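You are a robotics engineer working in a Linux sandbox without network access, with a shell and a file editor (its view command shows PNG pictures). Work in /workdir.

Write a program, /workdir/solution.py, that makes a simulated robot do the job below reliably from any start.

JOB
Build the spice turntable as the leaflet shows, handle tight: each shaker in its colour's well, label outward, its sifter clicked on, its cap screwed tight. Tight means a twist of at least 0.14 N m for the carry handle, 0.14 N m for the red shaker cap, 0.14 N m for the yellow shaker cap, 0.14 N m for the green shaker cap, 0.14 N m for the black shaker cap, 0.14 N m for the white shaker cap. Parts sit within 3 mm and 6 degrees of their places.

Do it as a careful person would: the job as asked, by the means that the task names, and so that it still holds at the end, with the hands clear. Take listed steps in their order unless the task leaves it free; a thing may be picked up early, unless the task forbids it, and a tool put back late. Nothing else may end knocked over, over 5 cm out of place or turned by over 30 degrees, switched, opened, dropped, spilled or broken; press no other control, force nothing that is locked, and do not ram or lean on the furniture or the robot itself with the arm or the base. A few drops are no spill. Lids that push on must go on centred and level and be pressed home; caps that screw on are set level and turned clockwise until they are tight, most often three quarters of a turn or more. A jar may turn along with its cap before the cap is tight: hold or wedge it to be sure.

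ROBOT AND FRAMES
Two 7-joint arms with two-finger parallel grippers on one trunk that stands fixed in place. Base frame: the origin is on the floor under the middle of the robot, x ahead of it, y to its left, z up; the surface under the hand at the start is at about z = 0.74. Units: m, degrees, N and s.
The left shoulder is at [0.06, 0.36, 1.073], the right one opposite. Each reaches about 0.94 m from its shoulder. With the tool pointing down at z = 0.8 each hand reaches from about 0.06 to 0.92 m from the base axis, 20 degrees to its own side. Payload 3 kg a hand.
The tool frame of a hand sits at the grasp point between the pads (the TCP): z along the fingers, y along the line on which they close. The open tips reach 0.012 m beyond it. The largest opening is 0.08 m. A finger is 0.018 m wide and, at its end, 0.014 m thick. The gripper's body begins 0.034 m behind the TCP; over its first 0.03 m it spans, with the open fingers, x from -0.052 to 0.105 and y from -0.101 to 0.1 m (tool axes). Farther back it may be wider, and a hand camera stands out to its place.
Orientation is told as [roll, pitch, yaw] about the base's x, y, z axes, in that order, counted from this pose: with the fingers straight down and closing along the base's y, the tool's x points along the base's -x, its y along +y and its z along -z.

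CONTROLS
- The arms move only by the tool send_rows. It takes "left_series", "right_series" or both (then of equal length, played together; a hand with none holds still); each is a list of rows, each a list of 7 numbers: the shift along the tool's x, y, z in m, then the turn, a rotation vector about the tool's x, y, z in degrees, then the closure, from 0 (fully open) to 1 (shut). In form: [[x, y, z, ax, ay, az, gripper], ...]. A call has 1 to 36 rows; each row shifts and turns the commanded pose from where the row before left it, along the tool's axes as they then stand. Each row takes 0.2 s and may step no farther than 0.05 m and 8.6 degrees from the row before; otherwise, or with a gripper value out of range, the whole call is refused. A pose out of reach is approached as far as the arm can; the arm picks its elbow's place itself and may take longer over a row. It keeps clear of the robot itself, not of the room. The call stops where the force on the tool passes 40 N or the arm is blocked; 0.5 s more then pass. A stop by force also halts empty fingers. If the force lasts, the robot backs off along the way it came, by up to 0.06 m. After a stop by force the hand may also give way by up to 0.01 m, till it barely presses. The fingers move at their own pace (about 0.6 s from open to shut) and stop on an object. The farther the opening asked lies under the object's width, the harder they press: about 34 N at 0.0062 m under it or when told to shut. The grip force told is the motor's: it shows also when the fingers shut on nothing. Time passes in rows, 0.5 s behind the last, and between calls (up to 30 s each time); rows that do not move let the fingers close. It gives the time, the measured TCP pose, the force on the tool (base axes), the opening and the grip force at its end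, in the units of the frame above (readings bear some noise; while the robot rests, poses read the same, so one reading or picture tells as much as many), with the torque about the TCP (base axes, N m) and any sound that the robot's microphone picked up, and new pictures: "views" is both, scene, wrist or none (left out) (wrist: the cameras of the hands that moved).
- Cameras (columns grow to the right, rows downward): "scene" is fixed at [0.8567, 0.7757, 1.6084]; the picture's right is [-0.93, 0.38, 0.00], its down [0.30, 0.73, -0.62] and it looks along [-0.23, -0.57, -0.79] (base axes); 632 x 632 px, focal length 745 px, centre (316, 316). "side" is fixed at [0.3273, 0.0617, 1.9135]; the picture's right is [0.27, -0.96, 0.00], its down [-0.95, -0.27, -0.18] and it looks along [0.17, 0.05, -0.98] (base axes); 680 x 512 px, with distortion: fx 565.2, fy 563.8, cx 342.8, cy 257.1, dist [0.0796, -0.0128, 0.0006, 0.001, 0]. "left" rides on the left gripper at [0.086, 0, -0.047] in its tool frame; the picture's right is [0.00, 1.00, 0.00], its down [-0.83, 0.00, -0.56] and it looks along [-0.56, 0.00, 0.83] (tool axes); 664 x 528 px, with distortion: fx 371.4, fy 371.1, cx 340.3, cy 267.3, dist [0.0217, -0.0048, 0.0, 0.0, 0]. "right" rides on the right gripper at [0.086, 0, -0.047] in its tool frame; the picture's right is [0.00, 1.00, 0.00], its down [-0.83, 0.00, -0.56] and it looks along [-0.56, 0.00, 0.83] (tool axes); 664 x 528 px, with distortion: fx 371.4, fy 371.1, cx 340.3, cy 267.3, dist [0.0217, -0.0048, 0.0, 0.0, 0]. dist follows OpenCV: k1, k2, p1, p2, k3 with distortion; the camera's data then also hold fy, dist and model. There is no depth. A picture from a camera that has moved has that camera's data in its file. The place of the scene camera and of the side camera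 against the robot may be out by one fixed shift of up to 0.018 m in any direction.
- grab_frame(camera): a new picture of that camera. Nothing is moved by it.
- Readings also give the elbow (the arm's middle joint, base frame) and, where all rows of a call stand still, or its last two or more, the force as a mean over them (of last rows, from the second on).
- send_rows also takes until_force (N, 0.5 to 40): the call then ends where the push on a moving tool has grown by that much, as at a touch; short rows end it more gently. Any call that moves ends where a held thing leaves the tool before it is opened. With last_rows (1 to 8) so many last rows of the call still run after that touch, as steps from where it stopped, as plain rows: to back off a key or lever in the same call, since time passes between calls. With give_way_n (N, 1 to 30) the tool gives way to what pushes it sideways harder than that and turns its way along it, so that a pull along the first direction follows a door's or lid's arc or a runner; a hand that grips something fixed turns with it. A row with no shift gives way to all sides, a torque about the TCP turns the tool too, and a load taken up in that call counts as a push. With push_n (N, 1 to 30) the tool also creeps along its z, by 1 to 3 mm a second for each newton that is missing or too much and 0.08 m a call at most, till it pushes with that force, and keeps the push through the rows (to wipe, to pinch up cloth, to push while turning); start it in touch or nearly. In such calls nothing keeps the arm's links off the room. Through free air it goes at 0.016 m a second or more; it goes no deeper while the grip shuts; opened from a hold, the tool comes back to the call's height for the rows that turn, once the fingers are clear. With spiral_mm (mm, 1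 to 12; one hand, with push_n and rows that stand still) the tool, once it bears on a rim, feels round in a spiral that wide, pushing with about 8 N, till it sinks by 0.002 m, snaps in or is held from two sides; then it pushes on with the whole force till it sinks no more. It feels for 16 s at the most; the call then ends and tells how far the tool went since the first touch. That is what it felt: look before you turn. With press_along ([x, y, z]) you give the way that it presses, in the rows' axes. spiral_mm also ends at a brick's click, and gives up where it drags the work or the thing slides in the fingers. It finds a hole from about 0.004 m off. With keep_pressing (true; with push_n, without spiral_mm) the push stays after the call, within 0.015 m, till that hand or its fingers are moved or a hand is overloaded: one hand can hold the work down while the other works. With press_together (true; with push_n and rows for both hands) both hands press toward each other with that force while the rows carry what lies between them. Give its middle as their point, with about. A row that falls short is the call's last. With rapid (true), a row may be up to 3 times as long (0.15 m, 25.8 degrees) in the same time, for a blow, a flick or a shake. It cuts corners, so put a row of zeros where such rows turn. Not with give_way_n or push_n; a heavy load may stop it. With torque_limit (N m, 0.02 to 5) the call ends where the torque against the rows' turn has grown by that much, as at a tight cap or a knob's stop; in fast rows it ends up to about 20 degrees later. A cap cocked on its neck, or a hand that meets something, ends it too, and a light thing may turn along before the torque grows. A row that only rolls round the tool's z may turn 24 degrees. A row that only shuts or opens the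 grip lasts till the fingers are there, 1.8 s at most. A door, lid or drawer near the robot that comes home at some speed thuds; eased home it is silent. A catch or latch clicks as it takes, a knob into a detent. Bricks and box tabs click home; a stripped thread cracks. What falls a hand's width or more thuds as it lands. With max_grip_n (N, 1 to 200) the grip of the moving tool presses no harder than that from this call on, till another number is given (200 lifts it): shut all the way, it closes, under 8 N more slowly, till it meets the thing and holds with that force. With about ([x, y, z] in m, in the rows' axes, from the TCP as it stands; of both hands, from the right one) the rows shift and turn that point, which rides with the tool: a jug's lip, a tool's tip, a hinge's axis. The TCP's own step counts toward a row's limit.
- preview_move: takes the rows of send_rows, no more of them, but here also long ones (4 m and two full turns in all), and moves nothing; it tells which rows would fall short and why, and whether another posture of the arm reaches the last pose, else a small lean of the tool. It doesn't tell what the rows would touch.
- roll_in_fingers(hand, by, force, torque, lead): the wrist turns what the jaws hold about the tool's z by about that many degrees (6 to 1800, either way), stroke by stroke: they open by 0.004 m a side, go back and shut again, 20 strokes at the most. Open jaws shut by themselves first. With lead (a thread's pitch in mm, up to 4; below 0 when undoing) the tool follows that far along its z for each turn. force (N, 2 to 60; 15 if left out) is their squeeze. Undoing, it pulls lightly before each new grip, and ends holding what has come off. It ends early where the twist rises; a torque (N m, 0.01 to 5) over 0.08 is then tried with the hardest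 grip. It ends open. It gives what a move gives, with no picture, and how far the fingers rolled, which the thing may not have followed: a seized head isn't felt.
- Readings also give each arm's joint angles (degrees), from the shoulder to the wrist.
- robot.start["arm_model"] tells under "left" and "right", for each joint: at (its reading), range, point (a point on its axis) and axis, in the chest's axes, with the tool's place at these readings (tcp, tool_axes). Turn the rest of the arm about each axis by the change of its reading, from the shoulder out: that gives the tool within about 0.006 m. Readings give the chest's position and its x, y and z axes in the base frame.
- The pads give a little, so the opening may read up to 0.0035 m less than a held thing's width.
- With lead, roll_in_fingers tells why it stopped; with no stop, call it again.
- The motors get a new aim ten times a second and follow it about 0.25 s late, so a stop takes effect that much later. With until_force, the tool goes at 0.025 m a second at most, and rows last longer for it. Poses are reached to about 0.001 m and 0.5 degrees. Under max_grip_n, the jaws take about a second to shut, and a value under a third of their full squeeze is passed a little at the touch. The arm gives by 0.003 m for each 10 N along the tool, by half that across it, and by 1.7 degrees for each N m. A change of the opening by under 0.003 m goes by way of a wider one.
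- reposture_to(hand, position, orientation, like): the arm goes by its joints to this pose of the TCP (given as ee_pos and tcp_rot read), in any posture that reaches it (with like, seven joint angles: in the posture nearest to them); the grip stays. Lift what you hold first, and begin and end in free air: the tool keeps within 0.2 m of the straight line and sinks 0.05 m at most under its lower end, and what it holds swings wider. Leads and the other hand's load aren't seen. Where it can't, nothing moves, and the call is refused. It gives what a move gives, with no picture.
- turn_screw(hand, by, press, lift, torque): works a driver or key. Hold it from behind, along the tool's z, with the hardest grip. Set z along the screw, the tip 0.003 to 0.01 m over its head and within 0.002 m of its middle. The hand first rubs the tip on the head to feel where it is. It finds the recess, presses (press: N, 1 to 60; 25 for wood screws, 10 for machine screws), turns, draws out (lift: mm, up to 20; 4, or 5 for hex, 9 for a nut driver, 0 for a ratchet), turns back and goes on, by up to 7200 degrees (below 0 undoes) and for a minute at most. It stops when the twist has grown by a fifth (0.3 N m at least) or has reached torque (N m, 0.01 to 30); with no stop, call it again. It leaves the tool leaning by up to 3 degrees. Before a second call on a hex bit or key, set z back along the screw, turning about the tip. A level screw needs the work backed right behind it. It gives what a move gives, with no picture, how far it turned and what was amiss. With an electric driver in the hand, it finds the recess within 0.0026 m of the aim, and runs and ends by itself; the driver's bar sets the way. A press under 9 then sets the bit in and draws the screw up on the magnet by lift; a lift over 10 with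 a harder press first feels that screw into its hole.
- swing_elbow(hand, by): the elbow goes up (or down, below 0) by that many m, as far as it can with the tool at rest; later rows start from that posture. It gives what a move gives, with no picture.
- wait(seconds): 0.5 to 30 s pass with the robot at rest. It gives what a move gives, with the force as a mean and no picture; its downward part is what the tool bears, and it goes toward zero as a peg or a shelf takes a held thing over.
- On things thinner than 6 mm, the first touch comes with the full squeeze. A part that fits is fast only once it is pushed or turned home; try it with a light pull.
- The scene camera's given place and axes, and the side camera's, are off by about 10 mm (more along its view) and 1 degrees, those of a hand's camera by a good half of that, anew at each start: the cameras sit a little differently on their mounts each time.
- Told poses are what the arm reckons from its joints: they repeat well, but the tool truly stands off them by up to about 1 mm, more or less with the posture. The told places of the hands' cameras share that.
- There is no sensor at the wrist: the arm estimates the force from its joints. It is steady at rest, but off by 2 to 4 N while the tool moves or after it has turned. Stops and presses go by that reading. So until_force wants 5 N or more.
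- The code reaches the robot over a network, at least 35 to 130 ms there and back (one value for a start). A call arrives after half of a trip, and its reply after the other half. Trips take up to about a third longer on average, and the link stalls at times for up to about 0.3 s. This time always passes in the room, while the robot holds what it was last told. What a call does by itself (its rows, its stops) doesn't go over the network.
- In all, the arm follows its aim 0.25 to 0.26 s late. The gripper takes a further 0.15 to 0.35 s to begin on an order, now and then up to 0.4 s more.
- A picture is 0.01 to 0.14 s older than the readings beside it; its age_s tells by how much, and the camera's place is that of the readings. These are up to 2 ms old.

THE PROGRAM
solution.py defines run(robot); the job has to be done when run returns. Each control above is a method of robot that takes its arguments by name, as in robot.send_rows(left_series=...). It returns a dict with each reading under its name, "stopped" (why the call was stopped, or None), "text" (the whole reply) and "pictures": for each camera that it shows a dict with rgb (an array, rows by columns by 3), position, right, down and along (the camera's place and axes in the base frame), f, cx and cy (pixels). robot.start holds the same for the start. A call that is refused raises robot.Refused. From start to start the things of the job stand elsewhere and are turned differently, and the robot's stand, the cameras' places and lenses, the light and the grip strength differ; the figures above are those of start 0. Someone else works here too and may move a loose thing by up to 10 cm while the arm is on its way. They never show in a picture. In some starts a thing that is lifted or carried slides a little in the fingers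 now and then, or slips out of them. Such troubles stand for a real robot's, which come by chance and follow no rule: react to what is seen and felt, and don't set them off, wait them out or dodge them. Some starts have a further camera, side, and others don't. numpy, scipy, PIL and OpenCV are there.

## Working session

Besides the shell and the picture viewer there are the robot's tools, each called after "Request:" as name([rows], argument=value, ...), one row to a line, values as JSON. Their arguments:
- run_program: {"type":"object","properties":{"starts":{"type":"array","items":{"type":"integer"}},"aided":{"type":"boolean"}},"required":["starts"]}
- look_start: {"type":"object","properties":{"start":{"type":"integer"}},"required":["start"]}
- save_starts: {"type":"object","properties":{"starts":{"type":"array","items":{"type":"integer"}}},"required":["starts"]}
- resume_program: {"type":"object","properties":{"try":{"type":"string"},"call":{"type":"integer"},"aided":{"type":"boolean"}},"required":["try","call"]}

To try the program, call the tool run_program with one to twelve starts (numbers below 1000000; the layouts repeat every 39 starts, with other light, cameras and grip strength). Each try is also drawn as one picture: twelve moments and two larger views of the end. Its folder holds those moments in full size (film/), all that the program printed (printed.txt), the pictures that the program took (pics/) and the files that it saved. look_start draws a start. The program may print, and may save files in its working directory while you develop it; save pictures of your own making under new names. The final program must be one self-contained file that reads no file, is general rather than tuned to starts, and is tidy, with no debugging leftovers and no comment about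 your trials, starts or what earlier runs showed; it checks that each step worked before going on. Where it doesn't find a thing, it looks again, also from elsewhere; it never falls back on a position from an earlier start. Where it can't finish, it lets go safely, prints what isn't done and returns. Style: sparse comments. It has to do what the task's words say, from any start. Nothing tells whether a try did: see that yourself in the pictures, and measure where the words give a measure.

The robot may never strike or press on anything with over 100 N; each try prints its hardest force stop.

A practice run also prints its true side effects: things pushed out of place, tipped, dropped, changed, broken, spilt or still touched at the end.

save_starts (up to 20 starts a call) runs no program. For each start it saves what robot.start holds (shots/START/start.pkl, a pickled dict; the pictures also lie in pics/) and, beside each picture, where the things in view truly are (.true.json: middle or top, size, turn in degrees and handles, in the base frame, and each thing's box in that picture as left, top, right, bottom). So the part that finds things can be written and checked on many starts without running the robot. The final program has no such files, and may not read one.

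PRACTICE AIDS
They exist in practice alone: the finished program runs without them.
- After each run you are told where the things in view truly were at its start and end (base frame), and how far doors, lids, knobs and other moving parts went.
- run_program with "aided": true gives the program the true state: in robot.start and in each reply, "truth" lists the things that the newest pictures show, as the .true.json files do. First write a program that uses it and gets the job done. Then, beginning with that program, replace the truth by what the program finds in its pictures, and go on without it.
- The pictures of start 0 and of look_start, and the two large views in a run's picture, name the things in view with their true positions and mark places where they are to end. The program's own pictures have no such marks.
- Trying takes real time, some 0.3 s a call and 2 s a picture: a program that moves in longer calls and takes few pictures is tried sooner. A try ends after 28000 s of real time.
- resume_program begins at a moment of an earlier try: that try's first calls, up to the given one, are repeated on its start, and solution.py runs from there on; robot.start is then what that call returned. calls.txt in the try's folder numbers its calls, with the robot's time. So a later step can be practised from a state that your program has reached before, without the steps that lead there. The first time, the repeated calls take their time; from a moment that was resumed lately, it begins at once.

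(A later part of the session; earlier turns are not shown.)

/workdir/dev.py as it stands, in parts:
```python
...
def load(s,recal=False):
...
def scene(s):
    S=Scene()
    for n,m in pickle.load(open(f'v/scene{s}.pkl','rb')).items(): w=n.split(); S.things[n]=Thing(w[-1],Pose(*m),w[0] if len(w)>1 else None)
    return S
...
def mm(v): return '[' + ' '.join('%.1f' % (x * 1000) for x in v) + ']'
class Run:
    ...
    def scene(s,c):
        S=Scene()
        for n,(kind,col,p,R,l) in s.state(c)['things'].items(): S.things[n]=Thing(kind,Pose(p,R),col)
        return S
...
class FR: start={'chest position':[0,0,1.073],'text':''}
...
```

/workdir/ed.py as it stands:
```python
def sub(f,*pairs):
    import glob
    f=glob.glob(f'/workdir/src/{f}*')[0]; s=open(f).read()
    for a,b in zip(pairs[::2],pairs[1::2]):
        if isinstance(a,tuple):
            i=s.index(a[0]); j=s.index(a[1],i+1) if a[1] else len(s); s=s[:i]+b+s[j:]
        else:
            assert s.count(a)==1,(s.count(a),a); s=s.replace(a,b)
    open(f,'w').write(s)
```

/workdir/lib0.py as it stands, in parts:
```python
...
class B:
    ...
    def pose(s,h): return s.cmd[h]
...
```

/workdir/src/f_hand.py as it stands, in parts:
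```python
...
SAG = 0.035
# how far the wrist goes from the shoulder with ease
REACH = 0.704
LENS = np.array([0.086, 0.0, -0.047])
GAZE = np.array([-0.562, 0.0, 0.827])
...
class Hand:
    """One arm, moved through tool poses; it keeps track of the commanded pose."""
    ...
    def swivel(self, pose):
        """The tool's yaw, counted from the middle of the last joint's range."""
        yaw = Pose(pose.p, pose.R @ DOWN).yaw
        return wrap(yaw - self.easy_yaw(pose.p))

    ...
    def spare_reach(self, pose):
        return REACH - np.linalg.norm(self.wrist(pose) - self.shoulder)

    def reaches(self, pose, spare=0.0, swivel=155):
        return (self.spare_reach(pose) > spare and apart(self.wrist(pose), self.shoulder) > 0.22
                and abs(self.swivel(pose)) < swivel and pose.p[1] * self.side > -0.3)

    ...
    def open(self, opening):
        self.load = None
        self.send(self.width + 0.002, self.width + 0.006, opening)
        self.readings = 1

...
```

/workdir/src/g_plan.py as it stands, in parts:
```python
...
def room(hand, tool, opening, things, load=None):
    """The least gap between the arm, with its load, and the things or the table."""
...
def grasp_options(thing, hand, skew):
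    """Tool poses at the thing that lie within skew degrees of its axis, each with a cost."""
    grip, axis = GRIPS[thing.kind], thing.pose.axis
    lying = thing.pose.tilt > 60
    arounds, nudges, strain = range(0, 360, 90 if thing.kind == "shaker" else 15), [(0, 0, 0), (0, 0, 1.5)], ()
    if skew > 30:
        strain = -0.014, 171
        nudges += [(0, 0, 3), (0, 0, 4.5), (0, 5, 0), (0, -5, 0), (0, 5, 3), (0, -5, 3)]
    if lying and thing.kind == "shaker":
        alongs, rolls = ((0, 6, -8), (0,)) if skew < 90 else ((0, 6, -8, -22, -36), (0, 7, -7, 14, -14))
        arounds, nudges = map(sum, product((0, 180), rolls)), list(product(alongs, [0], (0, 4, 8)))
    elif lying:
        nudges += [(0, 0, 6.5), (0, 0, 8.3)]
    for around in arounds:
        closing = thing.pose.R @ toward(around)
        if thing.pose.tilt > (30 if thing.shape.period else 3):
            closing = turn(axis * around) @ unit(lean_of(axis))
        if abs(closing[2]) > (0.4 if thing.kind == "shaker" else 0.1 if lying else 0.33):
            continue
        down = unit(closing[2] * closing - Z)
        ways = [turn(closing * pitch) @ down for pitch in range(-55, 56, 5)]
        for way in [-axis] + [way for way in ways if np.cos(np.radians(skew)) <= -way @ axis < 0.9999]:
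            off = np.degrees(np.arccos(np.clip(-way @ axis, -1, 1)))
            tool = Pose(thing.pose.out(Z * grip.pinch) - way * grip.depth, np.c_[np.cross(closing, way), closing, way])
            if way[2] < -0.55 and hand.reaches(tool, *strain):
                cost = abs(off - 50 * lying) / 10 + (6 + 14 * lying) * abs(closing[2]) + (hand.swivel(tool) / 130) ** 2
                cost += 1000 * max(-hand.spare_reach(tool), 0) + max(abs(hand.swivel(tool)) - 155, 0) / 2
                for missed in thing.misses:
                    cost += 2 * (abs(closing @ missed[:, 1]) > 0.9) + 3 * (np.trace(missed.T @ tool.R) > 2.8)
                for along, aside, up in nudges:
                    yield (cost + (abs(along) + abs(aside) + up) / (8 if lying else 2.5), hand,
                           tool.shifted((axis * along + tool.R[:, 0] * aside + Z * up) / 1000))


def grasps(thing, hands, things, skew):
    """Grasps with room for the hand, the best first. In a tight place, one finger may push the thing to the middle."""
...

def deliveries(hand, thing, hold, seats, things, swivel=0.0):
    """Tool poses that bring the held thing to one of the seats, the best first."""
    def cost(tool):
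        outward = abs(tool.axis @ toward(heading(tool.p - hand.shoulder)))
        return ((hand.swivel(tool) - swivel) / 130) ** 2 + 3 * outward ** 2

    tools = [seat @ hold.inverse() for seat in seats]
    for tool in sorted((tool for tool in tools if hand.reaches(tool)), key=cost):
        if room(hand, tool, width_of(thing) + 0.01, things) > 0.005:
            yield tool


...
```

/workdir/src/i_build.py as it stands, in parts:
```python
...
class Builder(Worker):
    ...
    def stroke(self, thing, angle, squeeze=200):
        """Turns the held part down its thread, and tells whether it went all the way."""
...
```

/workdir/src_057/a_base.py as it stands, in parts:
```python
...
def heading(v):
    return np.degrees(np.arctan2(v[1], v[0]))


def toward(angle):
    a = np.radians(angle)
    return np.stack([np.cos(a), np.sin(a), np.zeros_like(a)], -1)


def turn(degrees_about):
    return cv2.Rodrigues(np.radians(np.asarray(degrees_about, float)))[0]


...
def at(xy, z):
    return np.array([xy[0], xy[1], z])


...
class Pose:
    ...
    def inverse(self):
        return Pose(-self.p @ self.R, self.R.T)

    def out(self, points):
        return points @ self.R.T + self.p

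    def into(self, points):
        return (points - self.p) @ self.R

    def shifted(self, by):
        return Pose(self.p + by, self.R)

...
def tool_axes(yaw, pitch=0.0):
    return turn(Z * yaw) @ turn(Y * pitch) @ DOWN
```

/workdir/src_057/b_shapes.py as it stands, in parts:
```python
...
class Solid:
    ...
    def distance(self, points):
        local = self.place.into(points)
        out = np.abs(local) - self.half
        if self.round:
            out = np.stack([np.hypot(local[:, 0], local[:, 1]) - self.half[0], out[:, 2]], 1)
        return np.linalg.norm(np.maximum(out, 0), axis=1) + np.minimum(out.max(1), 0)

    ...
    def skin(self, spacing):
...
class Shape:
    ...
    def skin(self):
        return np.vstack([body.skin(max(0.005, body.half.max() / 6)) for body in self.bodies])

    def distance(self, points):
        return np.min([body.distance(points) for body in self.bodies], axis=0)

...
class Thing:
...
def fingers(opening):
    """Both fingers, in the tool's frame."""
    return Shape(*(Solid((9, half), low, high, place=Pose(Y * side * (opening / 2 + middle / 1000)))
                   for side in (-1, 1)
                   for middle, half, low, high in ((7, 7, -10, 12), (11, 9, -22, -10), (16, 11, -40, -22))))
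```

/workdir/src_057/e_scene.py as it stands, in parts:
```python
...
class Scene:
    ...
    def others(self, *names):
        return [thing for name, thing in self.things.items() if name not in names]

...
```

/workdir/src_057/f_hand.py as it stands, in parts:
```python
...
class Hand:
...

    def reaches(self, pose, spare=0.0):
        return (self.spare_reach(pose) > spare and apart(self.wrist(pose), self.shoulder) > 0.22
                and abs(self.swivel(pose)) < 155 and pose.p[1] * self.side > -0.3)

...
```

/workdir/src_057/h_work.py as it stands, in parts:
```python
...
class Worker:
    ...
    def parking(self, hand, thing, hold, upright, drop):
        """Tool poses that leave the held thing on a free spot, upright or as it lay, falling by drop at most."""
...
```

View /workdir/runs/058_start73/film.png

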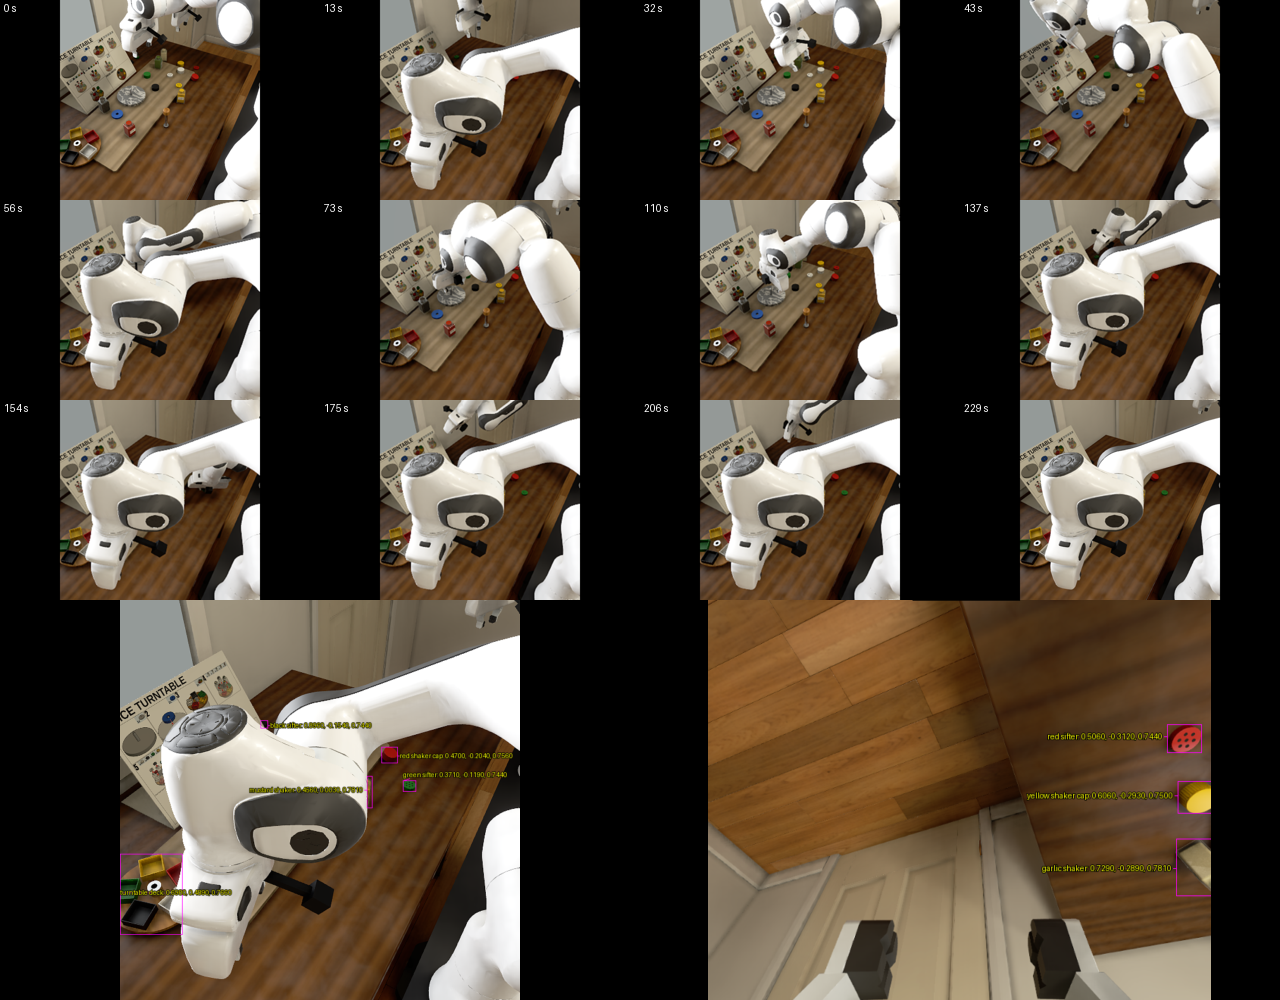

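```bash
cd /workdir; python3 t24.py 2>&1 | head -60; cat dev.py | head -60; grep -n "leaflet" src/b_shapes.py; sed -n '/^def fingers/,/^$/p' src/b_shapes.py
```

```text
057_start34 [ 0.8965 -0.1535  0.7448] axis [0. 0. 1.] leaflet [0.8823 0.1207 0.8746] 0.006901894451852438 [ 0.8081 -0.0894  0.661 ] [1.1038 0.3307 1.0032]
76 624 27
  room 0.011 lean [ 28. -28.   0.] axis [ 0.46  0.45 -0.77] swivel 166 reach 0.004 closing [ 0.7  -0.71  0.  ]
  room 0.011 lean [ 32. -32.   0.] axis [ 0.5   0.5  -0.71] swivel 166 reach 0.006 closing [ 0.7  -0.71  0.  ]
  room 0.009 lean [ 32. -32.   0.] axis [ 0.5   0.5  -0.71] swivel 166 reach 0.008 closing [ 0.7  -0.71  0.  ]
  room 0.009 lean [ 28. -28.   0.] axis [ 0.46  0.45 -0.77] swivel 166 reach 0.002 closing [ 0.7  -0.71  0.  ]
130 624 27
  room 0.011 lean [ 28. -28.   0.] axis [ 0.46  0.45 -0.77] swivel 166 reach 0.004 closing [ 0.7  -0.71  0.  ]
  room 0.011 lean [ 32. -32.   0.] axis [ 0.5   0.5  -0.71] swivel 166 reach 0.006 closing [ 0.7  -0.71  0.  ]
  room 0.009 lean [ 32. -32.   0.] axis [ 0.5   0.5  -0.71] swivel 166 reach 0.008 closing [ 0.7  -0.71  0.  ]
  room 0.009 lean [ 28. -28.   0.] axis [ 0.46  0.45 -0.77] swivel 166 reach 0.002 closing [ 0.7  -0.71  0.  ]
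Grasp(hand=<dev.Hand object at 0x7f7465e58b00>, tool=<dev.Pose object at 0x7f744bab8ef0>, opening=0.05) Grasp(hand=<dev.Hand object at 0x7f7465e58b00>, tool=<dev.Pose object at 0x7f744bae6f90>, opening=0.05)
120 -50 sw -29 reach 0.016 ([-1, 20, 76, 71, 44, 88, 89], 110, -46)
120 -35 sw -29 reach 0.006 ([-7, 6, 58, 41, 34, 84, 89], 114, -18)
135 -50 sw -14 reach 0.011 ([19, 40, 93, 86, 50, 104, 107], 123, -46)
135 -35 sw -14 reach -0.002 ([10, 25, 70, 52, 36, 99, 109], 119, -18)
150 -50 sw 1 reach -0.005 ([42, 61, 106, 97, 57, 117, 122], 136, -46)
300 35 sw 151 reach 0.006 ([-7, 6, 58, 41, 63, 43, 17], 114, 22)
300 50 sw 151 reach 0.016 ([-1, 20, 76, 71, 67, 56, 31], 110, 3)
315 35 sw 166 reach -0.002 ([10, 25, 70, 52, 78, 41, 7], 119, 22)
315 50 sw 166 reach 0.011 ([19, 40, 93, 86, 82, 58, 26], 123, 3)
330 50 sw -179 reach -0.005 ([42, 61, 106, 97, 97, 61, 24], 136, 3)
GRASP [-0.0038 -0.0038  0.0159] axis [ 0.456   0.4531 -0.766 ] closing [ 0.7048 -0.7094  0.    ] 0.05 swivel 166.13336879677934 reach 0.004328473923350895 gap 0.01134126232333524
057_start37 [ 0.8646 -0.1724  0.761 ] axis [ 0.9198 -0.3924  0.0054] leaflet [0.8864 0.1365 0.8738] -1.2472948662412915 [ 0.8076 -0.0783  0.6601] [1.1124 0.3481 1.0024]
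76 0 0
130 780 50
  room 0.008 lean [  9. -15.   0.] axis [ 0.25  0.15 -0.96] swivel -82 reach -0.008 closing [0.38 0.89 0.24]
  room 0.008 lean [  9. -15.   0.] axis [ 0.25  0.15 -0.96] swivel 98 reach -0.008 closing [-0.38 -0.89 -0.24]
  room 0.008 lean [  9. -15.   0.] axis [ 0.25  0.15 -0.96] swivel -82 reach -0.007 closing [0.38 0.89 0.24]
  room 0.008 lean [  9. -15.   0.] axis [ 0.25  0.15 -0.96] swivel 98 reach -0.007 closing [-0.38 -0.89 -0.24]
None Grasp(hand=<dev.Hand object at 0x7f74662a84d0>, tool=<dev.Pose object at 0x7f744bb06570>, opening=np.float64(0.06491732562490984))
1 -50 0.054 sw -81 reach 0.030 ([-12, -18, 42, 30, 60, 59, 52], 126, -37)
1 -50 0.015 sw -82 reach 0.058 ([-19, -2, 64, 61, 56, 60, 54], 147, -37)
1 -40 0.054 sw -81 reach 0.023 ([-10, -16, 43, 22, 63, 61, 52], 124, -20)
1 -40 0.015 sw -82 reach 0.052 ([-17, -9, 60, 50, 57, 64, 53], 145, -20)
1 -30 0.054 sw -81 reach 0.012 ([-8, -14, 44, 14, 67, 63, 52], 120, -1)
1 -30 0.015 sw -82 reach 0.041 ([-16, -12, 56, 37, 60, 67, 55], 141, -1)
1 -20 0.054 sw -81 reach -0.005 ([-4, -12, 47, 11, 71, 66, 54], 113, 19)
1 -20 0.015 sw -82 reach 0.025 ([-16, -11, 51, 25, 62, 69, 59], 134, 18)
1 -10 0.015 sw -82 reach 0.004 ([-14, -11, 48, 16, 66, 71, 63], 124, 38)
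-1 10 0.015 sw 98 reach 0.004 ([-14, -11, 48, 16, 53, 84, 93], 124, 53)
-1 20 0.054 sw 99 reach -0.005 ([-4, -12, 47, 11, 54, 89, 102], 113, 47)
-1 20 0.015 sw 98 reach 0.025 ([-16, -11, 51, 25, 51, 80, 87], 134, 47)
-1 30 0.054 sw 99 reach 0.012 ([-8, -14, 44, 14, 51, 85, 95], 120, 36)
-1 30 0.015 sw 98 reach 0.041 ([-16, -12, 56, 37, 49, 77, 81], 141, 36)
-1 40 0.054 sw 99 reach 0.023 ([-10, -16, 43, 22, 49, 81, 88], 124, 24)
-1 40 0.015 sw 98 reach 0.052 ([-17, -9, 60, 50, 46, 75, 77], 145, 23)
-1 50 0.054 sw 99 reach 0.030 ([-12, -18, 42, 30, 47, 78, 81], 126, 11)
-1 50 0.015 sw 98 reach 0.058 ([-19, -2, 64, 61, 43, 73, 75], 147, 11)
GRASP [-0.0059 -0.0004  0.0535] axis [ 0.3296  0.1138 -0.9372] closing [0.3796 0.893  0.2419] 0.06491732562490984 swivel -82.4699591551082 reach 0.007512116082492026 gap 0.0035459383856534816
import glob,pickle,time,sys,json,os
exec(''.join(open(f).read() for f in sorted(glob.glob('/workdir/src/[a-y]_*.py'))))
from mont import mont
np.set_printoptions(suppress=True,precision=4,linewidth=200)
class FH:
    def __init__(s,n): s.name=n; s.mount=Pose(); s.width=.08; s.cast=np.zeros(3); s.load=None
CAM=Pose(LENS,np.array([[0,1,0],[-.827,0,-.562],[-.562,0,.827]]).T)
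def mkview(p,h,width=None):
    A=Rotation.from_matrix(np.array([p['right'],p['down'],p['along']]).T).as_matrix()
    h.pose=Pose(p['position'],A)@CAM.inverse(); h.width=width or p.get('width',.08); return View(p,h)
NAMES={'turntable foot':'foot','bearing ring':'ring','turntable deck':'deck','chili shaker':'red shaker','mustard shaker':'yellow shaker','dill shaker':'green shaker','pepper shaker':'black shaker','garlic shaker':'white shaker','carry handle':'handle'}
def nm(n): return NAMES.get(n,n.replace('shaker cap','cap'))
STARTS=(0,2,3,5,8,11,12,18)
def load(s,recal=False):
    S,T=pickle.load(open(f'runs/013_start{s}/survey.pkl','rb')); H={n:FH(n) for n in('left','right')}
    V=[mkview(p,H[p['hand']]) for p in S if p['hand'] in H]; f=f'v/cal{s}.pkl'
    if recal or not os.path.exists(f):
        t=time.time(); n=calibrate(list(H.values()),V,Thing('foot',Pose(at(T['turntable foot']['centre'],.752)))); pickle.dump([(h.mount.p,h.mount.R) for h in H.values()],open(f,'wb'))
        print(s,n,round(time.time()-t,1),[(np.round(h.mount.p*1000,1),np.round(Rotation.from_matrix(h.mount.R).as_rotvec(degrees=True),2)) for h in H.values()])
    for h,m in zip(H.values(),pickle.load(open(f,'rb'))): h.mount=Pose(*m)
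    for h in H.values(): h.cast=paint(at(T['turntable foot']['centre'],.77)+toward(np.arange(0,360,10.))*.045,[v for v in V if v.hand is h])*(1,1,0)
    return V,{nm(n):t for n,t in T.items()},H
def crop(v,t,size=330,others=(),dots=True,zoom=1.3):
    P,A=t.shape.outline(t.pose.into(v.camera.p)); P=t.pose.out(P); sh=v.shows(P,others); u=v.proj(P) if 0 else v.project(P[sh] if sh.any() else P)
    c=(u.min(0)+u.max(0))/2; s=size/(np.ptp(u,axis=0).max()*zoom+1)
    im=cv2.warpAffine(v.rgb[...,::-1],np.array([[s,0,size/2-s*c[0]],[0,s,size/2-s*c[1]]]),(size,size),flags=cv2.INTER_CUBIC)
    if dots:
        for p in (u-c)*s+size/2: cv2.circle(im,(round(p[0]),round(p[1])),1,(255,255,0),-1)
    return im

DBG=[]
def scene(s):
    S=Scene()
    for n,m in pickle.load(open(f'v/scene{s}.pkl','rb')).items(): w=n.split(); S.things[n]=Thing(w[-1],Pose(*m),w[0] if len(w)>1 else None)
    return S
def log(*a): pass
def mm(v): return '[' + ' '.join('%.1f' % (x * 1000) for x in v) + ']'
class Run:
    def __init__(s,name):
        s.d=glob.glob(f'/workdir/runs/{name}')[0]; s.v={}
        with open(s.d+'/views.pkl','rb') as f:
            try:
                while 1: r=pickle.load(f); s.v[r['call']]=r
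            except EOFError: pass
        fs=sorted((f for f in glob.glob(s.d+'/pics/*.png') if f.endswith(('left.png','right.png'))),key=lambda f:int(os.path.basename(f).split('_')[0])); s.files=dict(zip(sorted(s.v),fs[-len(s.v):]))
        s.states=sorted(int(f.split('_')[-1][:-4]) for f in glob.glob(s.d+'/state_*')); s.H={n:FH(n) for n in('left','right')}
        if s.states:
            for h,(p,R,c) in zip(s.H.values(),s.state(s.states[0])['hands']): h.mount=Pose(p,R); h.cast=c
    def state(s,c): return pickle.load(open(s.d+'/state_%d.pkl'%max([k for k in s.states if k<=c] or s.states[:1]),'rb'))
    def scene(s,c):
        S=Scene()
        for n,(kind,col,p,R,l) in s.state(c)['things'].items(): S.things[n]=Thing(kind,Pose(p,R),col)
        return S
    def view(s,c,load=False):
        r=s.v[c]; h=s.H[r['hand']]; h.pose=Pose(*r['tool']); h.width=r['width']; p=dict(r['pic']); p['rgb']=cv2.imread(s.files[c])[...,::-1].copy()
        v=View(p,h); v.rec=r
        if r['load']: v.held=Thing(r['load'][0].split()[-1],v.tool@Pose(*r['load'][1:])); v.load=v.held if load else None
        return v
class FR: start={'chest position':[0,0,1.073],'text':''}
for n in ('left','right'): FR.start.update({n+'_tcp_rot':[0,0,0],n+'_ee_pos':[.5,.3 if n=='left' else -.3,1],n+'_wrist_force':[0,0,0],n+'_torque':[0,0,0],n+'_gripper_width':.08,n+'_joint angles':[0]*7})
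118:    "leaflet": Shape(Solid((148.5, 210), 0, 0), Solid((148.5, 210), -170, 0, drawn=False)),
def fingers(opening):
    """Both fingers, in the tool's frame."""
    return Shape(*(Solid((9, half), low, high, place=Pose(Y * side * (opening / 2 + middle / 1000)))
                   for side in (-1, 1)
                   for middle, half, low, high in ((7, 7, -10, 12), (11, 9, -22, -10), (16, 11, -40, -22))))
```

```bash
cd /workdir; cat > t27.py <<'E'
from dev import *
Hand.can_follow=lambda *a:True
s=pickle.load(open(sorted(glob.glob('shots/*/start.pkl'))[0],'rb')); M=s['arm_model']['right']
at0=np.array(M['at']); rng=np.array(M['range']); TA=np.array(M['tool_axes']).T
def fk(q):
    T=Pose()
    for a,p,d in zip(M['axis'],M['point'],q-at0):
        R=turn(np.array(a)*d); T=T@Pose(p-R@p,R)
    return Pose(Z*1.073)@T@Pose(M['tcp'],TA)
def ik(t,wide=0):
    best=None
    for q3 in (0,40,-40):
        def f(q):
            e=t.inverse()@fk(q); return np.r_[e.p*1000,Rotation.from_matrix(e.R).as_rotvec(degrees=True)*3,q[2]*.002]
        lo,hi=rng[:,0].copy(),rng[:,1].copy(); lo[6]-=wide; hi[6]+=wide
        r=least_squares(f,np.array([14,70,q3,40,0,100,-190.]),bounds=(lo,hi))
        if best is None or r.cost<best.cost: best=r
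    return best.x.round(),round(np.sqrt(2*best.cost),1)
if __name__=='__main__':
  R=Run('057_start34'); S=R.scene(420); n='black sifter'; k=S[n]; S.things={m:S[m] for m in('board','leaflet','foot',n)}; W=Builder(FR); W.scene=S; W.can_follow=lambda *a:True; h=W.hands[1]
  for g in grasps(k,W.hands,S.others(n),76):
    t=g.tool; print('sw %.0f lean %.0f open %.3f room %.3f reach %.3f'%(h.swivel(t),180-t.tilt,g.opening,room(h,t,g.opening,S.others(n)),h.spare_reach(t)),mm(k.pose.into(t.p)),len(list(islice(W.parking(h,k,t.inverse()@k.pose,True,.002),4))),ik(t,30))
  for a in range(285,316,5):
    for pitch in (30,35,40,45):
        cl=toward(a); way=turn(cl*pitch)@-Z; t=Pose(k.pose.out(Z*.0095)-way*.0083,np.c_[np.cross(cl,way),cl,way]); t2=t@Pose(Y*.019)
        print(a,pitch,'sw %.0f reach %.3f %.3f room %.3f %.3f'%(h.swivel(t),h.spare_reach(t),h.spare_reach(t2),room(h,t,.04,S.others(n)),room(h,t2,.08,S.others(n))),ik(t,30),ik(t2,30))
E
python3 t27.py; grep -n '"sifter"' src/b_shapes.py
```

```text
sw 166 lean 40 open 0.050 room 0.011 reach 0.004 [-3.8 -3.8 15.9] 4 (array([   1.,   79.,   22.,   53.,   16.,   20., -239.]), np.float64(0.0))
sw 166 lean 45 open 0.050 room 0.009 reach 0.008 [-4.2 -4.2 15.4] 4 (array([  -6.,   82.,   35.,   56.,    5.,   14., -239.]), np.float64(0.1))
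sw 166 lean 40 open 0.040 room 0.011 reach 0.004 [-3.8 -3.8 15.9] 4 (array([   1.,   79.,   22.,   53.,   16.,   20., -239.]), np.float64(0.0))
sw 166 lean 45 open 0.050 room 0.011 reach 0.006 [-1.7 -1.7 17.4] 4 (array([  -6.,   82.,   34.,   55.,    5.,   15., -239.]), np.float64(0.1))
sw 166 lean 40 open 0.050 room 0.009 reach 0.002 [-1.1 -1.1 17.6] 4 (array([   2.,   79.,   21.,   51.,   17.,   21., -239.]), np.float64(0.0))
sw 166 lean 45 open 0.040 room 0.009 reach 0.008 [-4.2 -4.2 15.4] 4 (array([  -6.,   82.,   35.,   56.,    5.,   14., -239.]), np.float64(0.1))
sw 166 lean 35 open 0.050 room 0.005 reach -0.001 [-3.4 -3.4 16.3] 4 (array([  10.,   78.,    6.,   48.,   30.,   28., -239.]), np.float64(0.0))
sw 166 lean 45 open 0.040 room 0.011 reach 0.006 [-1.7 -1.7 17.4] 4 (array([  -6.,   82.,   34.,   55.,    5.,   15., -239.]), np.float64(0.1))
sw 166 lean 40 open 0.040 room 0.009 reach 0.002 [-1.1 -1.1 17.6] 4 (array([   2.,   79.,   21.,   51.,   17.,   21., -239.]), np.float64(0.0))
sw 167 lean 40 open 0.080 room 0.013 reach -0.006 [9.7 -17.2 15.9] 4 (array([   2.,   82.,   21.,   45.,   16.,   25., -239.]), np.float64(0.0))
sw 166 lean 50 open 0.050 room 0.005 reach 0.009 [-2.2 -2.2 17.2] 4 (array([ -12.,   86.,   45.,   57.,   -6.,   11., -239.]), np.float64(0.1))
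sw 166 lean 35 open 0.040 room 0.005 reach -0.001 [-3.4 -3.4 16.3] 4 (array([  10.,   78.,    6.,   48.,   30.,   28., -239.]), np.float64(0.0))
sw 167 lean 45 open 0.080 room 0.009 reach -0.002 [9.3 -17.6 15.4] 4 (array([  -6.,   85.,   35.,   49.,    3.,   18., -239.]), np.float64(0.1))
sw 166 lean 35 open 0.050 room 0.002 reach -0.004 [-0.5 -0.5 17.7] 4 (array([  11.,   79.,    3.,   46.,   33.,   29., -239.]), np.float64(0.0))
sw 167 lean 40 open 0.080 room 0.010 reach -0.009 [12.4 -14.5 17.6] 4 (array([   3.,   83.,   19.,   42.,   18.,   26., -239.]), np.float64(0.0))
sw 166 lean 50 open 0.040 room 0.005 reach 0.009 [-2.2 -2.2 17.2] 4 (array([ -12.,   86.,   45.,   57.,   -6.,   11., -239.]), np.float64(0.1))
sw 167 lean 35 open 0.080 room 0.010 reach -0.011 [10.1 -16.8 16.3] 4 (array([  11.,   84.,    0.,   37.,   35.,   34., -238.]), np.float64(0.0))
sw 167 lean 45 open 0.080 room 0.011 reach -0.004 [11.8 -15.1 17.4] 4 (array([  -5.,   85.,   35.,   47.,    4.,   19., -239.]), np.float64(0.1))
sw 165 lean 45 open 0.080 room 0.004 reach 0.018 [-17.6 9.3 15.4] 4 (array([  -7.,   79.,   34.,   62.,    6.,   11., -239.]), np.float64(0.1))
sw 166 lean 35 open 0.040 room 0.002 reach -0.004 [-0.5 -0.5 17.7] 4 (array([  11.,   79.,    3.,   46.,   33.,   29., -239.]), np.float64(0.0))
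sw 167 lean 35 open 0.080 room 0.007 reach -0.014 [13.0 -13.9 17.7] 4 (array([  11.,   88.,   -0.,   30.,   32.,   37., -236.]), np.float64(0.0))
sw 167 lean 50 open 0.080 room 0.005 reach -0.001 [11.2 -15.7 17.2] 4 (array([ -11.,   90.,   47.,   50.,   -8.,   15., -239.]), np.float64(0.1))
sw 165 lean 50 open 0.080 room 0.004 reach 0.019 [-15.7 11.2 17.2] 4 (array([ -12.,   84.,   44.,   62.,   -4.,    7., -239.]), np.float64(0.1))
sw 165 lean 45 open 0.080 room 0.002 reach 0.016 [-15.1 11.8 17.4] 4 (array([  -6.,   79.,   34.,   61.,    7.,   11., -239.]), np.float64(0.1))
sw 167 lean 30 open 0.080 room 0.007 reach -0.018 [10.5 -16.4 15.2] 4 (array([   5.,   90.,   20.,   27.,   -0.,   40., -224.]), np.float64(2.6))
sw 167 lean 30 open 0.080 room 0.007 reach -0.018 [10.5 -16.4 16.7] 4 (array([   5.,   90.,   20.,   27.,   -0.,   40., -224.]), np.float64(2.3))
sw 167 lean 30 open 0.080 room 0.004 reach -0.021 [13.6 -13.3 17.7] 4 (array([   5.,   90.,   20.,   27.,   -0.,   40., -224.]), np.float64(5.0))
285 30 sw 136 reach 0.003 0.002 room -0.028 -0.016 (array([  14.,   76.,   -0.,   52.,    2.,   21., -182.]), np.float64(0.0)) (array([  13.,   76.,   -0.,   52.,    3.,   22., -185.]), np.float64(0.0))
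285 35 sw 136 reach 0.009 0.009 room -0.024 -0.015 (array([  14.,   75.,    0.,   57.,    3.,   13., -183.]), np.float64(0.0)) (array([  13.,   76.,    0.,   57.,    6.,   13., -187.]), np.float64(0.0))
285 40 sw 136 reach 0.014 0.013 room -0.022 -0.014 (array([  14.,   76.,    0.,   60.,    5.,    5., -186.]), np.float64(0.0)) (array([  13.,   76.,   -0.,   59.,   11.,    5., -192.]), np.float64(0.0))
285 45 sw 136 reach 0.016 0.016 room -0.021 -0.013 (array([  16.,   77.,   -0.,   60.,   18.,   -2., -197.]), np.float64(0.0)) (array([  15.,   77.,   -0.,   59.,   28.,   -1., -208.]), np.float64(0.0))
290 30 sw 141 reach 0.002 -0.000 room -0.021 -0.014 (array([  14.,   76.,   -0.,   52.,    8.,   22., -193.]), np.float64(0.0)) (array([  13.,   77.,    0.,   50.,   10.,   23., -195.]), np.float64(0.0))
290 35 sw 141 reach 0.009 0.007 room -0.020 -0.012 (array([  14.,   75.,    0.,   56.,   14.,   14., -198.]), np.float64(0.0)) (array([  13.,   76.,   -0.,   55.,   16.,   15., -201.]), np.float64(0.0))
290 40 sw 141 reach 0.014 0.011 room -0.018 -0.011 (array([  16.,   76.,   -0.,   58.,   25.,    7., -208.]), np.float64(0.0)) (array([  14.,   76.,    0.,   57.,   27.,    8., -211.]), np.float64(0.0))
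290 45 sw 141 reach 0.016 0.014 room -0.015 -0.009 (array([  18.,   77.,   -0.,   56.,   45.,    2., -227.]), np.float64(0.0)) (array([  16.,   78.,    0.,   55.,   46.,    4., -229.]), np.float64(0.0))
295 30 sw 146 reach 0.001 -0.003 room -0.017 -0.011 (array([  14.,   77.,   -0.,   51.,   14.,   23., -203.]), np.float64(0.0)) (array([  12.,   78.,    0.,   48.,   15.,   25., -204.]), np.float64(0.0))
295 35 sw 146 reach 0.008 0.004 room -0.014 -0.009 (array([  15.,   76.,   -0.,   55.,   23.,   16., -210.]), np.float64(0.0)) (array([  13.,   77.,    0.,   53.,   23.,   17., -212.]), np.float64(0.0))
295 40 sw 146 reach 0.013 0.009 room -0.012 -0.007 (array([  16.,   76.,    0.,   56.,   36.,   10., -223.]), np.float64(0.0)) (array([  14.,   77.,    0.,   54.,   36.,   12., -224.]), np.float64(0.0))
295 45 sw 146 reach 0.016 0.012 room -0.009 -0.005 (array([  16.,   77.,    2.,   55.,   52.,    6., -239.]), np.float64(0.0)) (array([  14.,   78.,    2.,   53.,   50.,    7., -239.]), np.float64(0.0))
300 30 sw 151 reach -0.000 -0.006 room -0.011 -0.007 (array([  14.,   77.,    0.,   50.,   19.,   25., -212.]), np.float64(0.0)) (array([  12.,   80.,    0.,   45.,   19.,   28., -213.]), np.float64(0.0))
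300 35 sw 151 reach 0.007 0.001 room -0.009 -0.005 (array([  14.,   76.,    0.,   54.,   29.,   18., -221.]), np.float64(0.0)) (array([  13.,   78.,    0.,   50.,   29.,   21., -221.]), np.float64(0.0))
300 40 sw 151 reach 0.012 0.006 room -0.006 -0.003 (array([  15.,   76.,    0.,   55.,   43.,   14., -234.]), np.float64(0.0)) (array([  14.,   78.,    0.,   52.,   42.,   16., -233.]), np.float64(0.0))
300 45 sw 151 reach 0.015 0.009 room -0.004 -0.001 (array([   8.,   77.,   13.,   57.,   37.,    5., -239.]), np.float64(0.0)) (array([   8.,   78.,   13.,   54.,   37.,    8., -239.]), np.float64(0.0))
305 30 sw 156 reach -0.002 -0.009 room -0.006 -0.003 (array([  13.,   78.,    0.,   48.,   23.,   28., -220.]), np.float64(0.0)) (array([  12.,   82.,    0.,   41.,   22.,   32., -219.]), np.float64(0.0))
305 35 sw 156 reach 0.005 -0.003 room -0.003 -0.000 (array([  14.,   76.,    0.,   52.,   34.,   22., -229.]), np.float64(0.0)) (array([  12.,   79.,    0.,   47.,   32.,   25., -229.]), np.float64(0.0))
305 40 sw 156 reach 0.010 0.003 room -0.001 0.002 (array([  12.,   76.,    4.,   54.,   41.,   16., -239.]), np.float64(0.0)) (array([  12.,   78.,    2.,   50.,   42.,   19., -239.]), np.float64(0.0))
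305 45 sw 156 reach 0.013 0.006 room 0.001 0.004 (array([   3.,   77.,   21.,   58.,   25.,    7., -239.]), np.float64(0.0)) (array([   2.,   79.,   21.,   54.,   25.,   10., -239.]), np.float64(0.0))
310 30 sw 161 reach -0.005 -0.014 room -0.001 0.002 (array([  13.,   79.,    0.,   45.,   26.,   31., -227.]), np.float64(0.0)) (array([  11.,   85.,    0.,   33.,   24.,   37., -225.]), np.float64(0.0))
310 35 sw 161 reach 0.002 -0.007 room 0.002 0.004 (array([  13.,   77.,    0.,   50.,   37.,   25., -236.]), np.float64(0.0)) (array([  12.,   81.,    0.,   43.,   34.,   29., -234.]), np.float64(0.0))
310 40 sw 161 reach 0.007 -0.001 room 0.005 0.007 (array([   6.,   77.,   14.,   54.,   27.,   17., -239.]), np.float64(0.0)) (array([   6.,   80.,   12.,   48.,   28.,   21., -239.]), np.float64(0.0))
310 45 sw 161 reach 0.011 0.003 room 0.008 0.009 (array([  -2.,   79.,   28.,   58.,   15.,   10., -239.]), np.float64(0.1)) (array([  -2.,   82.,   28.,   52.,   14.,   14., -239.]), np.float64(0.1))
315 30 sw 166 reach -0.008 -0.018 room -0.001 0.007 (array([  12.,   80.,    0.,   42.,   28.,   35., -233.]), np.float64(0.0)) (array([   5.,   90.,   20.,   27.,   -0.,   40., -224.]), np.float64(2.4))
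315 35 sw 166 reach -0.001 -0.012 room 0.005 0.010 (array([   9.,   78.,    7.,   48.,   29.,   28., -239.]), np.float64(0.0)) (array([  11.,   84.,    0.,   36.,   35.,   34., -239.]), np.float64(0.0))
315 40 sw 166 reach 0.004 -0.006 room 0.011 0.014 (array([   1.,   79.,   23.,   53.,   16.,   20., -239.]), np.float64(0.0)) (array([   1.,   83.,   21.,   45.,   16.,   25., -239.]), np.float64(0.0))
315 45 sw 166 reach 0.008 -0.002 room 0.009 0.009 (array([  -7.,   82.,   35.,   56.,    4.,   14., -239.]), np.float64(0.1)) (array([  -6.,   85.,   36.,   49.,    3.,   19., -239.]), np.float64(0.1))
113:COLOURED = ("shaker", "sifter", "cap")
125:    "sifter": Shape(Solid(17, 0, 9), Solid(2, 9, 9)),
```

```bash
cd /workdir; cp -r src src_058; python3 - <<'E'
from ed import sub
sub('f_', '''    def reaches(self, pose, spare=0.0, swivel=155):''', '''    def reaches(self, pose, spare=0.0):''',
 '''abs(self.swivel(pose)) < swivel and''', '''abs(self.swivel(pose)) < 155 and''')
sub('g_', '''    arounds, nudges, strain = range(0, 360, 90 if thing.kind == "shaker" else 15), [(0, 0, 0), (0, 0, 1.5)], ()
    if skew > 30:
        strain = -0.014, 171
''', '''    arounds, nudges = range(0, 360, 90 if thing.kind == "shaker" else 15), [(0, 0, 0), (0, 0, 1.5)]
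    if skew > 30:
''',
 '''hand.reaches(tool, *strain)''', '''hand.reaches(tool, -STRETCH * (skew > 30))''',
 ''' + max(abs(hand.swivel(tool)) - 155, 0) / 2''', '',
 '''def deliveries(''', '''def pushes(thing, hand, things):
    """Strokes of the shut fingertips, as first and last pose, that slide the thing to where it can be grasped."""
    tips, floor = fingers(0.0).skin, thing.skin[:, 2].min()
    outward = heading(thing.middle - hand.shoulder)
    for way in toward(outward + 180.0 + np.array(sorted(range(-120, 121, 20), key=abs))):
        places = [Thing(thing.kind, thing.pose.shifted(way * distance)) for distance in (0.02, 0.04)]
        if (any(other.distance(place.skin + Z * 0.003).min() < 0.001 for place in places for other in things)
                or not next(grasps(places[-1], [hand], things, 76), None)):
            continue
        strokes, rear = [], thing.middle + way * (((thing.skin - thing.middle) @ way).min() - 0.006)
        for lean, yaw in product(range(0, 41, 5), range(0, 360, 10)):
            R = turn(toward(outward - 90.0) * lean) @ tool_axes(yaw)
            points = tips @ R.T
            low = points[points[:, 2] < points[:, 2].min() + np.ptp(thing.skin[:, 2]) - 0.002]
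            front = low[low @ way > (low @ way).max() - 0.002].mean(0)
            start = Pose(at(rear - front, floor + 0.002 - points[:, 2].min()), R)
            end = start.shifted(way * 0.046)
            if hand.reaches(start, -STRETCH) and hand.reaches(end, -STRETCH):
                gaps = [room(hand, start.shifted(Z * up), 0.0, things + [thing]) for up in (0, 0.01, 0.03)]
                strokes.append((min(*gaps, room(hand, end, 0.0, things)), start, end))
        yield from (stroke[1:] for stroke in sorted(strokes, key=itemgetter(0), reverse=True)[:8] if stroke[0] > 0.001)


def deliveries(''')
sub('f_', '''# how far the wrist goes from the shoulder with ease
REACH = 0.704
''', '''# how far the wrist goes from the shoulder with ease, and how much farther at a stretch
REACH, STRETCH = 0.704, 0.014
''')
E
cat > t28.py <<'E'
from t27 import *
R=Run('057_start34'); S=R.scene(420); n='black sifter'; k=S[n]; S.things={m:S[m] for m in('board','leaflet','foot',n)}; W=Builder(FR); W.scene=S; h=W.hands[1]
print(S['board'].skin.max(0),S['board'].skin.min(0))
t0=time.time()
for a,b in pushes(k,h,S.others(n)):
    print('way %.0f sw %.0f lean %.0f roll %.0f reach %.3f'%(heading(b.p-a.p),h.swivel(a),180-a.tilt,np.degrees(np.arcsin(a.R[2,1])),h.spare_reach(a)),[round(room(h,a,0,[o])*1000,1) for o in S.others()],ik(a),round(time.time()-t0))
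E
sed -i 's/np.array(\[14,70,q3,40,0,100,-190.\])/np.array([14,70,q3,40,0,40,np.clip(-45-HANDS[1].swivel(t),-205,115)])/' t27.py; python3 t28.py
```

```text
[0.7904 0.5008 0.7518] [ 0.4901 -0.2593  0.6897]
```

```bash
cd /workdir; cat > t28b.py <<'E'
from t27 import *
R=Run('057_start34'); S=R.scene(420); n='black sifter'; k=S[n]; S.things={m:S[m] for m in('board','leaflet','foot',n)}; W=Builder(FR); W.scene=S; hand=h=W.hands[1]; thing=k; things=S.others(n)
tips, floor = fingers(0.0).skin, thing.skin[:, 2].min(); print(len(tips), floor, np.unique(tips[:,1].round(4)), np.unique(tips[:,0].round(4)),np.unique(tips[:,2].round(4)))
outward = heading(thing.middle - hand.shoulder)
for way in toward(outward + 180.0 + np.array(sorted(range(-120, 121, 20), key=abs))):
    places = [Thing(thing.kind, thing.pose.shifted(way * distance)) for distance in (0.02, 0.04)]
    g=next(grasps(places[-1], [hand], things, 76), None)
    print('way %.0f'%heading(way), g and round(h.swivel(g.tool)))
    if not g: continue
    out=[]; rear= thing.middle + way * (((thing.skin - thing.middle) @ way).min() - 0.006)
    for lean, yaw, side in product(range(15, 46, 5), range(0, 360, 10),(0,20,40)):
        R = turn(toward(outward+side - 90.0) * lean) @ tool_axes(yaw)
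        points = tips @ R.T
        low = points[points[:, 2] < points[:, 2].min() + np.ptp(thing.skin[:, 2]) - 0.002]
        front = low[low @ way > (low @ way).max() - 0.002].mean(0)
        start = Pose(at(rear - front, floor + 0.002 - points[:, 2].min()), R)
        if h.spare_reach(start)>-.03:
            r=[room(h,start,0,[o]) for o in (S['board'],S['leaflet'],k)]
            out.append((min(*r,h.spare_reach(start)+.015),lean,yaw,side,round(h.swivel(start)),round(h.spare_reach(start),3),np.round(r,3),start))
    for o in sorted(out,key=itemgetter(0))[::-1][:5]: print('   %.4f'%o[0],*o[1:-1],ik(o[-1]))
E
python3 t28b.py
```

```text
584 0.7402544280210702 [-0.027  -0.0226 -0.02   -0.0182 -0.0155 -0.014  -0.0138 -0.011  -0.0094 -0.0093 -0.0065 -0.005  -0.0047 -0.002   0.      0.002   0.0047  0.005   0.0065  0.0093  0.0094  0.011   0.0138  0.014
  0.0155  0.0182  0.02    0.0226  0.027 ] [-0.009  -0.0045  0.      0.0045  0.009 ] [-0.04   -0.0355 -0.031  -0.0265 -0.022  -0.018  -0.014  -0.01   -0.0056 -0.0012  0.0032  0.0076  0.012 ]
way -166 -14
   -0.0066 45 230 20 172 -0.022 [ 0.008 -0.006  0.004] (array([  -8.,   99.,   60.,   36.,  -61.,   21., -209.]), np.float64(14.5))
   -0.0096 35 60 0 1 -0.025 [-0.002 -0.009 -0.002] (array([ 14.,  91.,   0.,  27.,  -0.,  26., -46.]), np.float64(8.7))
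   -0.0097 40 60 0 1 -0.021 [-0.01 -0.01 -0.01] (array([ 14.,  92.,   0.,  27.,  -0.,  21., -46.]), np.float64(5.8))
   -0.0098 35 70 0 11 -0.025 [-0.007 -0.007 -0.007] (array([ 14.,  91.,   0.,  27.,  -0.,  26., -56.]), np.float64(8.9))
   -0.0101 40 80 20 21 -0.025 [-0.01 -0.01 -0.01] (array([  7.,  93.,  21.,  27.,  -0.,  25., -81.]), np.float64(9.3))
way 174 -15
   -0.0009 45 200 20 143 -0.013 [ 0.009 -0.001  0.004] (array([   1.,   89.,   27.,   37.,    2.,   17., -209.]), np.float64(0.1))
   -0.0031 45 210 20 153 -0.017 [ 0.01  -0.003  0.004] (array([  -1.,   98.,   48.,   27.,  -29.,   22., -209.]), np.float64(2.2))
   -0.0043 45 190 20 132 -0.01 [ 0.001 -0.004  0.001] (array([   7.,   86.,   14.,   39.,   26.,   17., -209.]), np.float64(0.0))
   -0.0055 45 220 20 162 -0.02 [ 0.009 -0.003  0.004] (array([  -6.,   99.,   57.,   32.,  -48.,   22., -209.]), np.float64(8.6))
   -0.0056 45 230 20 172 -0.021 [0.008 0.002 0.004] (array([  -9.,   99.,   61.,   36.,  -62.,   21., -209.]), np.float64(14.4))
way -146 -28
   -0.0086 35 70 0 11 -0.024 [-0.007 -0.007 -0.007] (array([ 14.,  91.,  -0.,  27.,  -0.,  26., -55.]), np.float64(7.8))
   -0.0097 40 80 20 21 -0.024 [-0.01 -0.01 -0.01] (array([  8.,  93.,  21.,  27.,  -0.,  25., -80.]), np.float64(7.9))
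   -0.0098 45 210 40 150 -0.022 [ 0.001 -0.01   0.001] (array([  -5.,   99.,   64.,   32.,  -35.,   33., -209.]), np.float64(8.1))
   -0.0102 45 220 40 161 -0.025 [ 0.009 -0.003  0.003] (array([ -11.,   99.,   67.,   39.,  -49.,   30., -209.]), np.float64(18.9))
   -0.0103 35 80 0 20 -0.023 [-0.01 -0.01 -0.01] (array([ 15.,  91.,  -1.,  27.,  -0.,  26., -65.]), np.float64(7.7))
way 154 149
   0.0047 45 200 20 143 -0.009 [0.009 0.007 0.005] (array([  -1.,   87.,   29.,   42.,   -0.,   15., -209.]), np.float64(0.1))
   0.0029 45 210 20 153 -0.012 [0.01  0.005 0.004] (array([  -4.,   94.,   42.,   36.,  -24.,   18., -209.]), np.float64(0.1))
   0.0018 40 190 20 133 -0.011 [0.006 0.002 0.003] (array([  12.,   85.,    0.,   36.,   36.,   24., -206.]), np.float64(0.0))
   0.0015 40 200 20 143 -0.014 [0.015 0.003 0.005] (array([   6.,   88.,   14.,   34.,   14.,   24., -209.]), np.float64(0.0))
   0.0008 45 190 20 133 -0.007 [0.001 0.001 0.001] (array([   4.,   84.,   18.,   43.,   21.,   15., -209.]), np.float64(0.0))
way -126 153
   -0.0061 45 220 40 159 -0.016 [ 0.009 -0.006  0.004] (array([ -11.,   99.,   67.,   41.,  -49.,   30., -209.]), np.float64(11.2))
   -0.0069 35 80 20 20 -0.022 [-0.002 -0.002 -0.002] (array([  9.,  91.,  17.,  27.,  -0.,  30., -76.]), np.float64(6.0))
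   -0.0079 35 90 20 30 -0.023 [-0.007 -0.007 -0.007] (array([  9.,  91.,  16.,  27.,  -0.,  30., -85.]), np.float64(6.9))
   -0.0084 35 70 20 10 -0.021 [-0.008 -0.008 -0.008] (array([  9.,  91.,  17.,  27.,  -0.,  30., -66.]), np.float64(5.0))
   -0.0097 40 80 20 20 -0.02 [-0.01 -0.01 -0.01] (array([  8.,  92.,  21.,  27.,  -0.,  25., -79.]), np.float64(4.2))
way 134 0
   0.0058 45 220 20 163 -0.006 [0.009 0.009 0.006] (array([ -11.,   96.,   54.,   41.,  -47.,   19., -209.]), np.float64(0.1))
   0.0057 45 200 20 144 -0.004 [0.009 0.009 0.006] (array([  -3.,   85.,   30.,   48.,   -1.,   12., -209.]), np.float64(0.1))
   0.0057 40 200 20 143 -0.008 [0.015 0.01  0.006] (array([   3.,   84.,   18.,   43.,   10.,   20., -209.]), np.float64(0.0))
   0.0056 45 230 20 173 -0.006 [0.008 0.008 0.006] (array([ -15.,   99.,   64.,   43.,  -67.,   21., -209.]), np.float64(6.0))
   0.0056 45 210 20 153 -0.005 [0.01  0.01  0.006] (array([  -7.,   89.,   39.,   45.,  -21.,   14., -209.]), np.float64(0.1))
way -106 153
   -0.0024 35 80 20 20 -0.013 [-0.002 -0.002 -0.002] (array([ 15.,  86.,   0.,  34.,  23.,  29., -83.]), np.float64(0.0))
   -0.0065 30 80 20 20 -0.022 [ 0.005 -0.005  0.004] (array([ 11.,  90.,  13.,  27.,  -0.,  35., -72.]), np.float64(5.4))
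   -0.0070 35 90 20 30 -0.015 [-0.007 -0.007 -0.007] (array([ 15.,  89.,   0.,  29.,  22.,  31., -91.]), np.float64(0.0))
   -0.0072 30 100 20 39 -0.022 [-0.002 -0.007 -0.002] (array([ 11.,  90.,  13.,  27.,  -0.,  35., -92.]), np.float64(5.7))
   -0.0079 30 70 20 10 -0.016 [-0.    -0.008 -0.   ] (array([ 11.,  90.,  13.,  27.,  -0.,  36., -62.]), np.float64(0.8))
way 114 None
way -86 154
   -0.0030 35 100 40 39 -0.018 [-0.002 -0.002 -0.002] (array([   5.,   91.,   28.,   27.,   -0.,   40., -101.]), np.float64(2.2))
   -0.0043 25 80 40 19 -0.017 [ 0.004 -0.004  0.004] (array([  9.,  88.,  18.,  27.,  -0.,  47., -74.]), np.float64(1.0))
   -0.0043 30 80 40 19 -0.008 [-0.004 -0.004 -0.004] (array([ 14.,  80.,   0.,  41.,  31.,  39., -87.]), np.float64(0.0))
   -0.0046 30 90 40 29 -0.02 [-0.002 -0.    -0.   ] (array([  7.,  90.,  23.,  27.,  -0.,  43., -87.]), np.float64(3.5))
   -0.0049 45 210 40 149 -0.005 [ 0.001 -0.005  0.001] (array([  -9.,   93.,   54.,   45.,  -26.,   26., -209.]), np.float64(0.1))
way 94 None
way -66 154
   0.0023 25 90 40 29 -0.005 [0.005 0.002 0.006] (array([ 14.,  77.,   0.,  46.,  25.,  40., -92.]), np.float64(0.0))
   0.0004 45 210 40 149 0.006 [0.001 0.    0.001] (array([ -12.,   89.,   51.,   54.,  -23.,   22., -209.]), np.float64(0.1))
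   -0.0013 25 100 40 39 -0.016 [0.    0.    0.005] (array([  8.,  88.,  18.,  27.,  -0.,  48., -94.]), np.float64(0.7))
   -0.0018 30 90 40 29 -0.001 [-0.002 -0.    -0.   ] (array([ 14.,  76.,  -0.,  48.,  33.,  36., -99.]), np.float64(0.0))
   -0.0021 25 80 40 19 -0.007 [ 0.004 -0.002  0.004] (array([ 14.,  78.,   0.,  44.,  24.,  41., -82.]), np.float64(0.0))
way 74 None
way -46 153
   0.0047 25 90 40 29 0.003 [0.005 0.007 0.006] (array([ 14.,  74.,   0.,  51.,  26.,  38., -94.]), np.float64(0.0))
   0.0043 25 80 40 19 0.0 [0.004 0.004 0.004] (array([ 14.,  75.,  -0.,  50.,  26.,  39., -84.]), np.float64(0.0))
   0.0041 40 210 40 149 0.012 [0.006 0.004 0.005] (array([  -9.,   82.,   41.,   58.,  -13.,   22., -209.]), np.float64(0.1))
   0.0023 20 90 40 29 -0.007 [0.011 0.002 0.006] (array([ 14.,  77.,   0.,  44.,  18.,  45., -87.]), np.float64(0.0))
   0.0021 25 70 40 9 -0.001 [0.002 0.002 0.002] (array([ 14.,  75.,   0.,  49.,  25.,  39., -74.]), np.float64(0.0))
```

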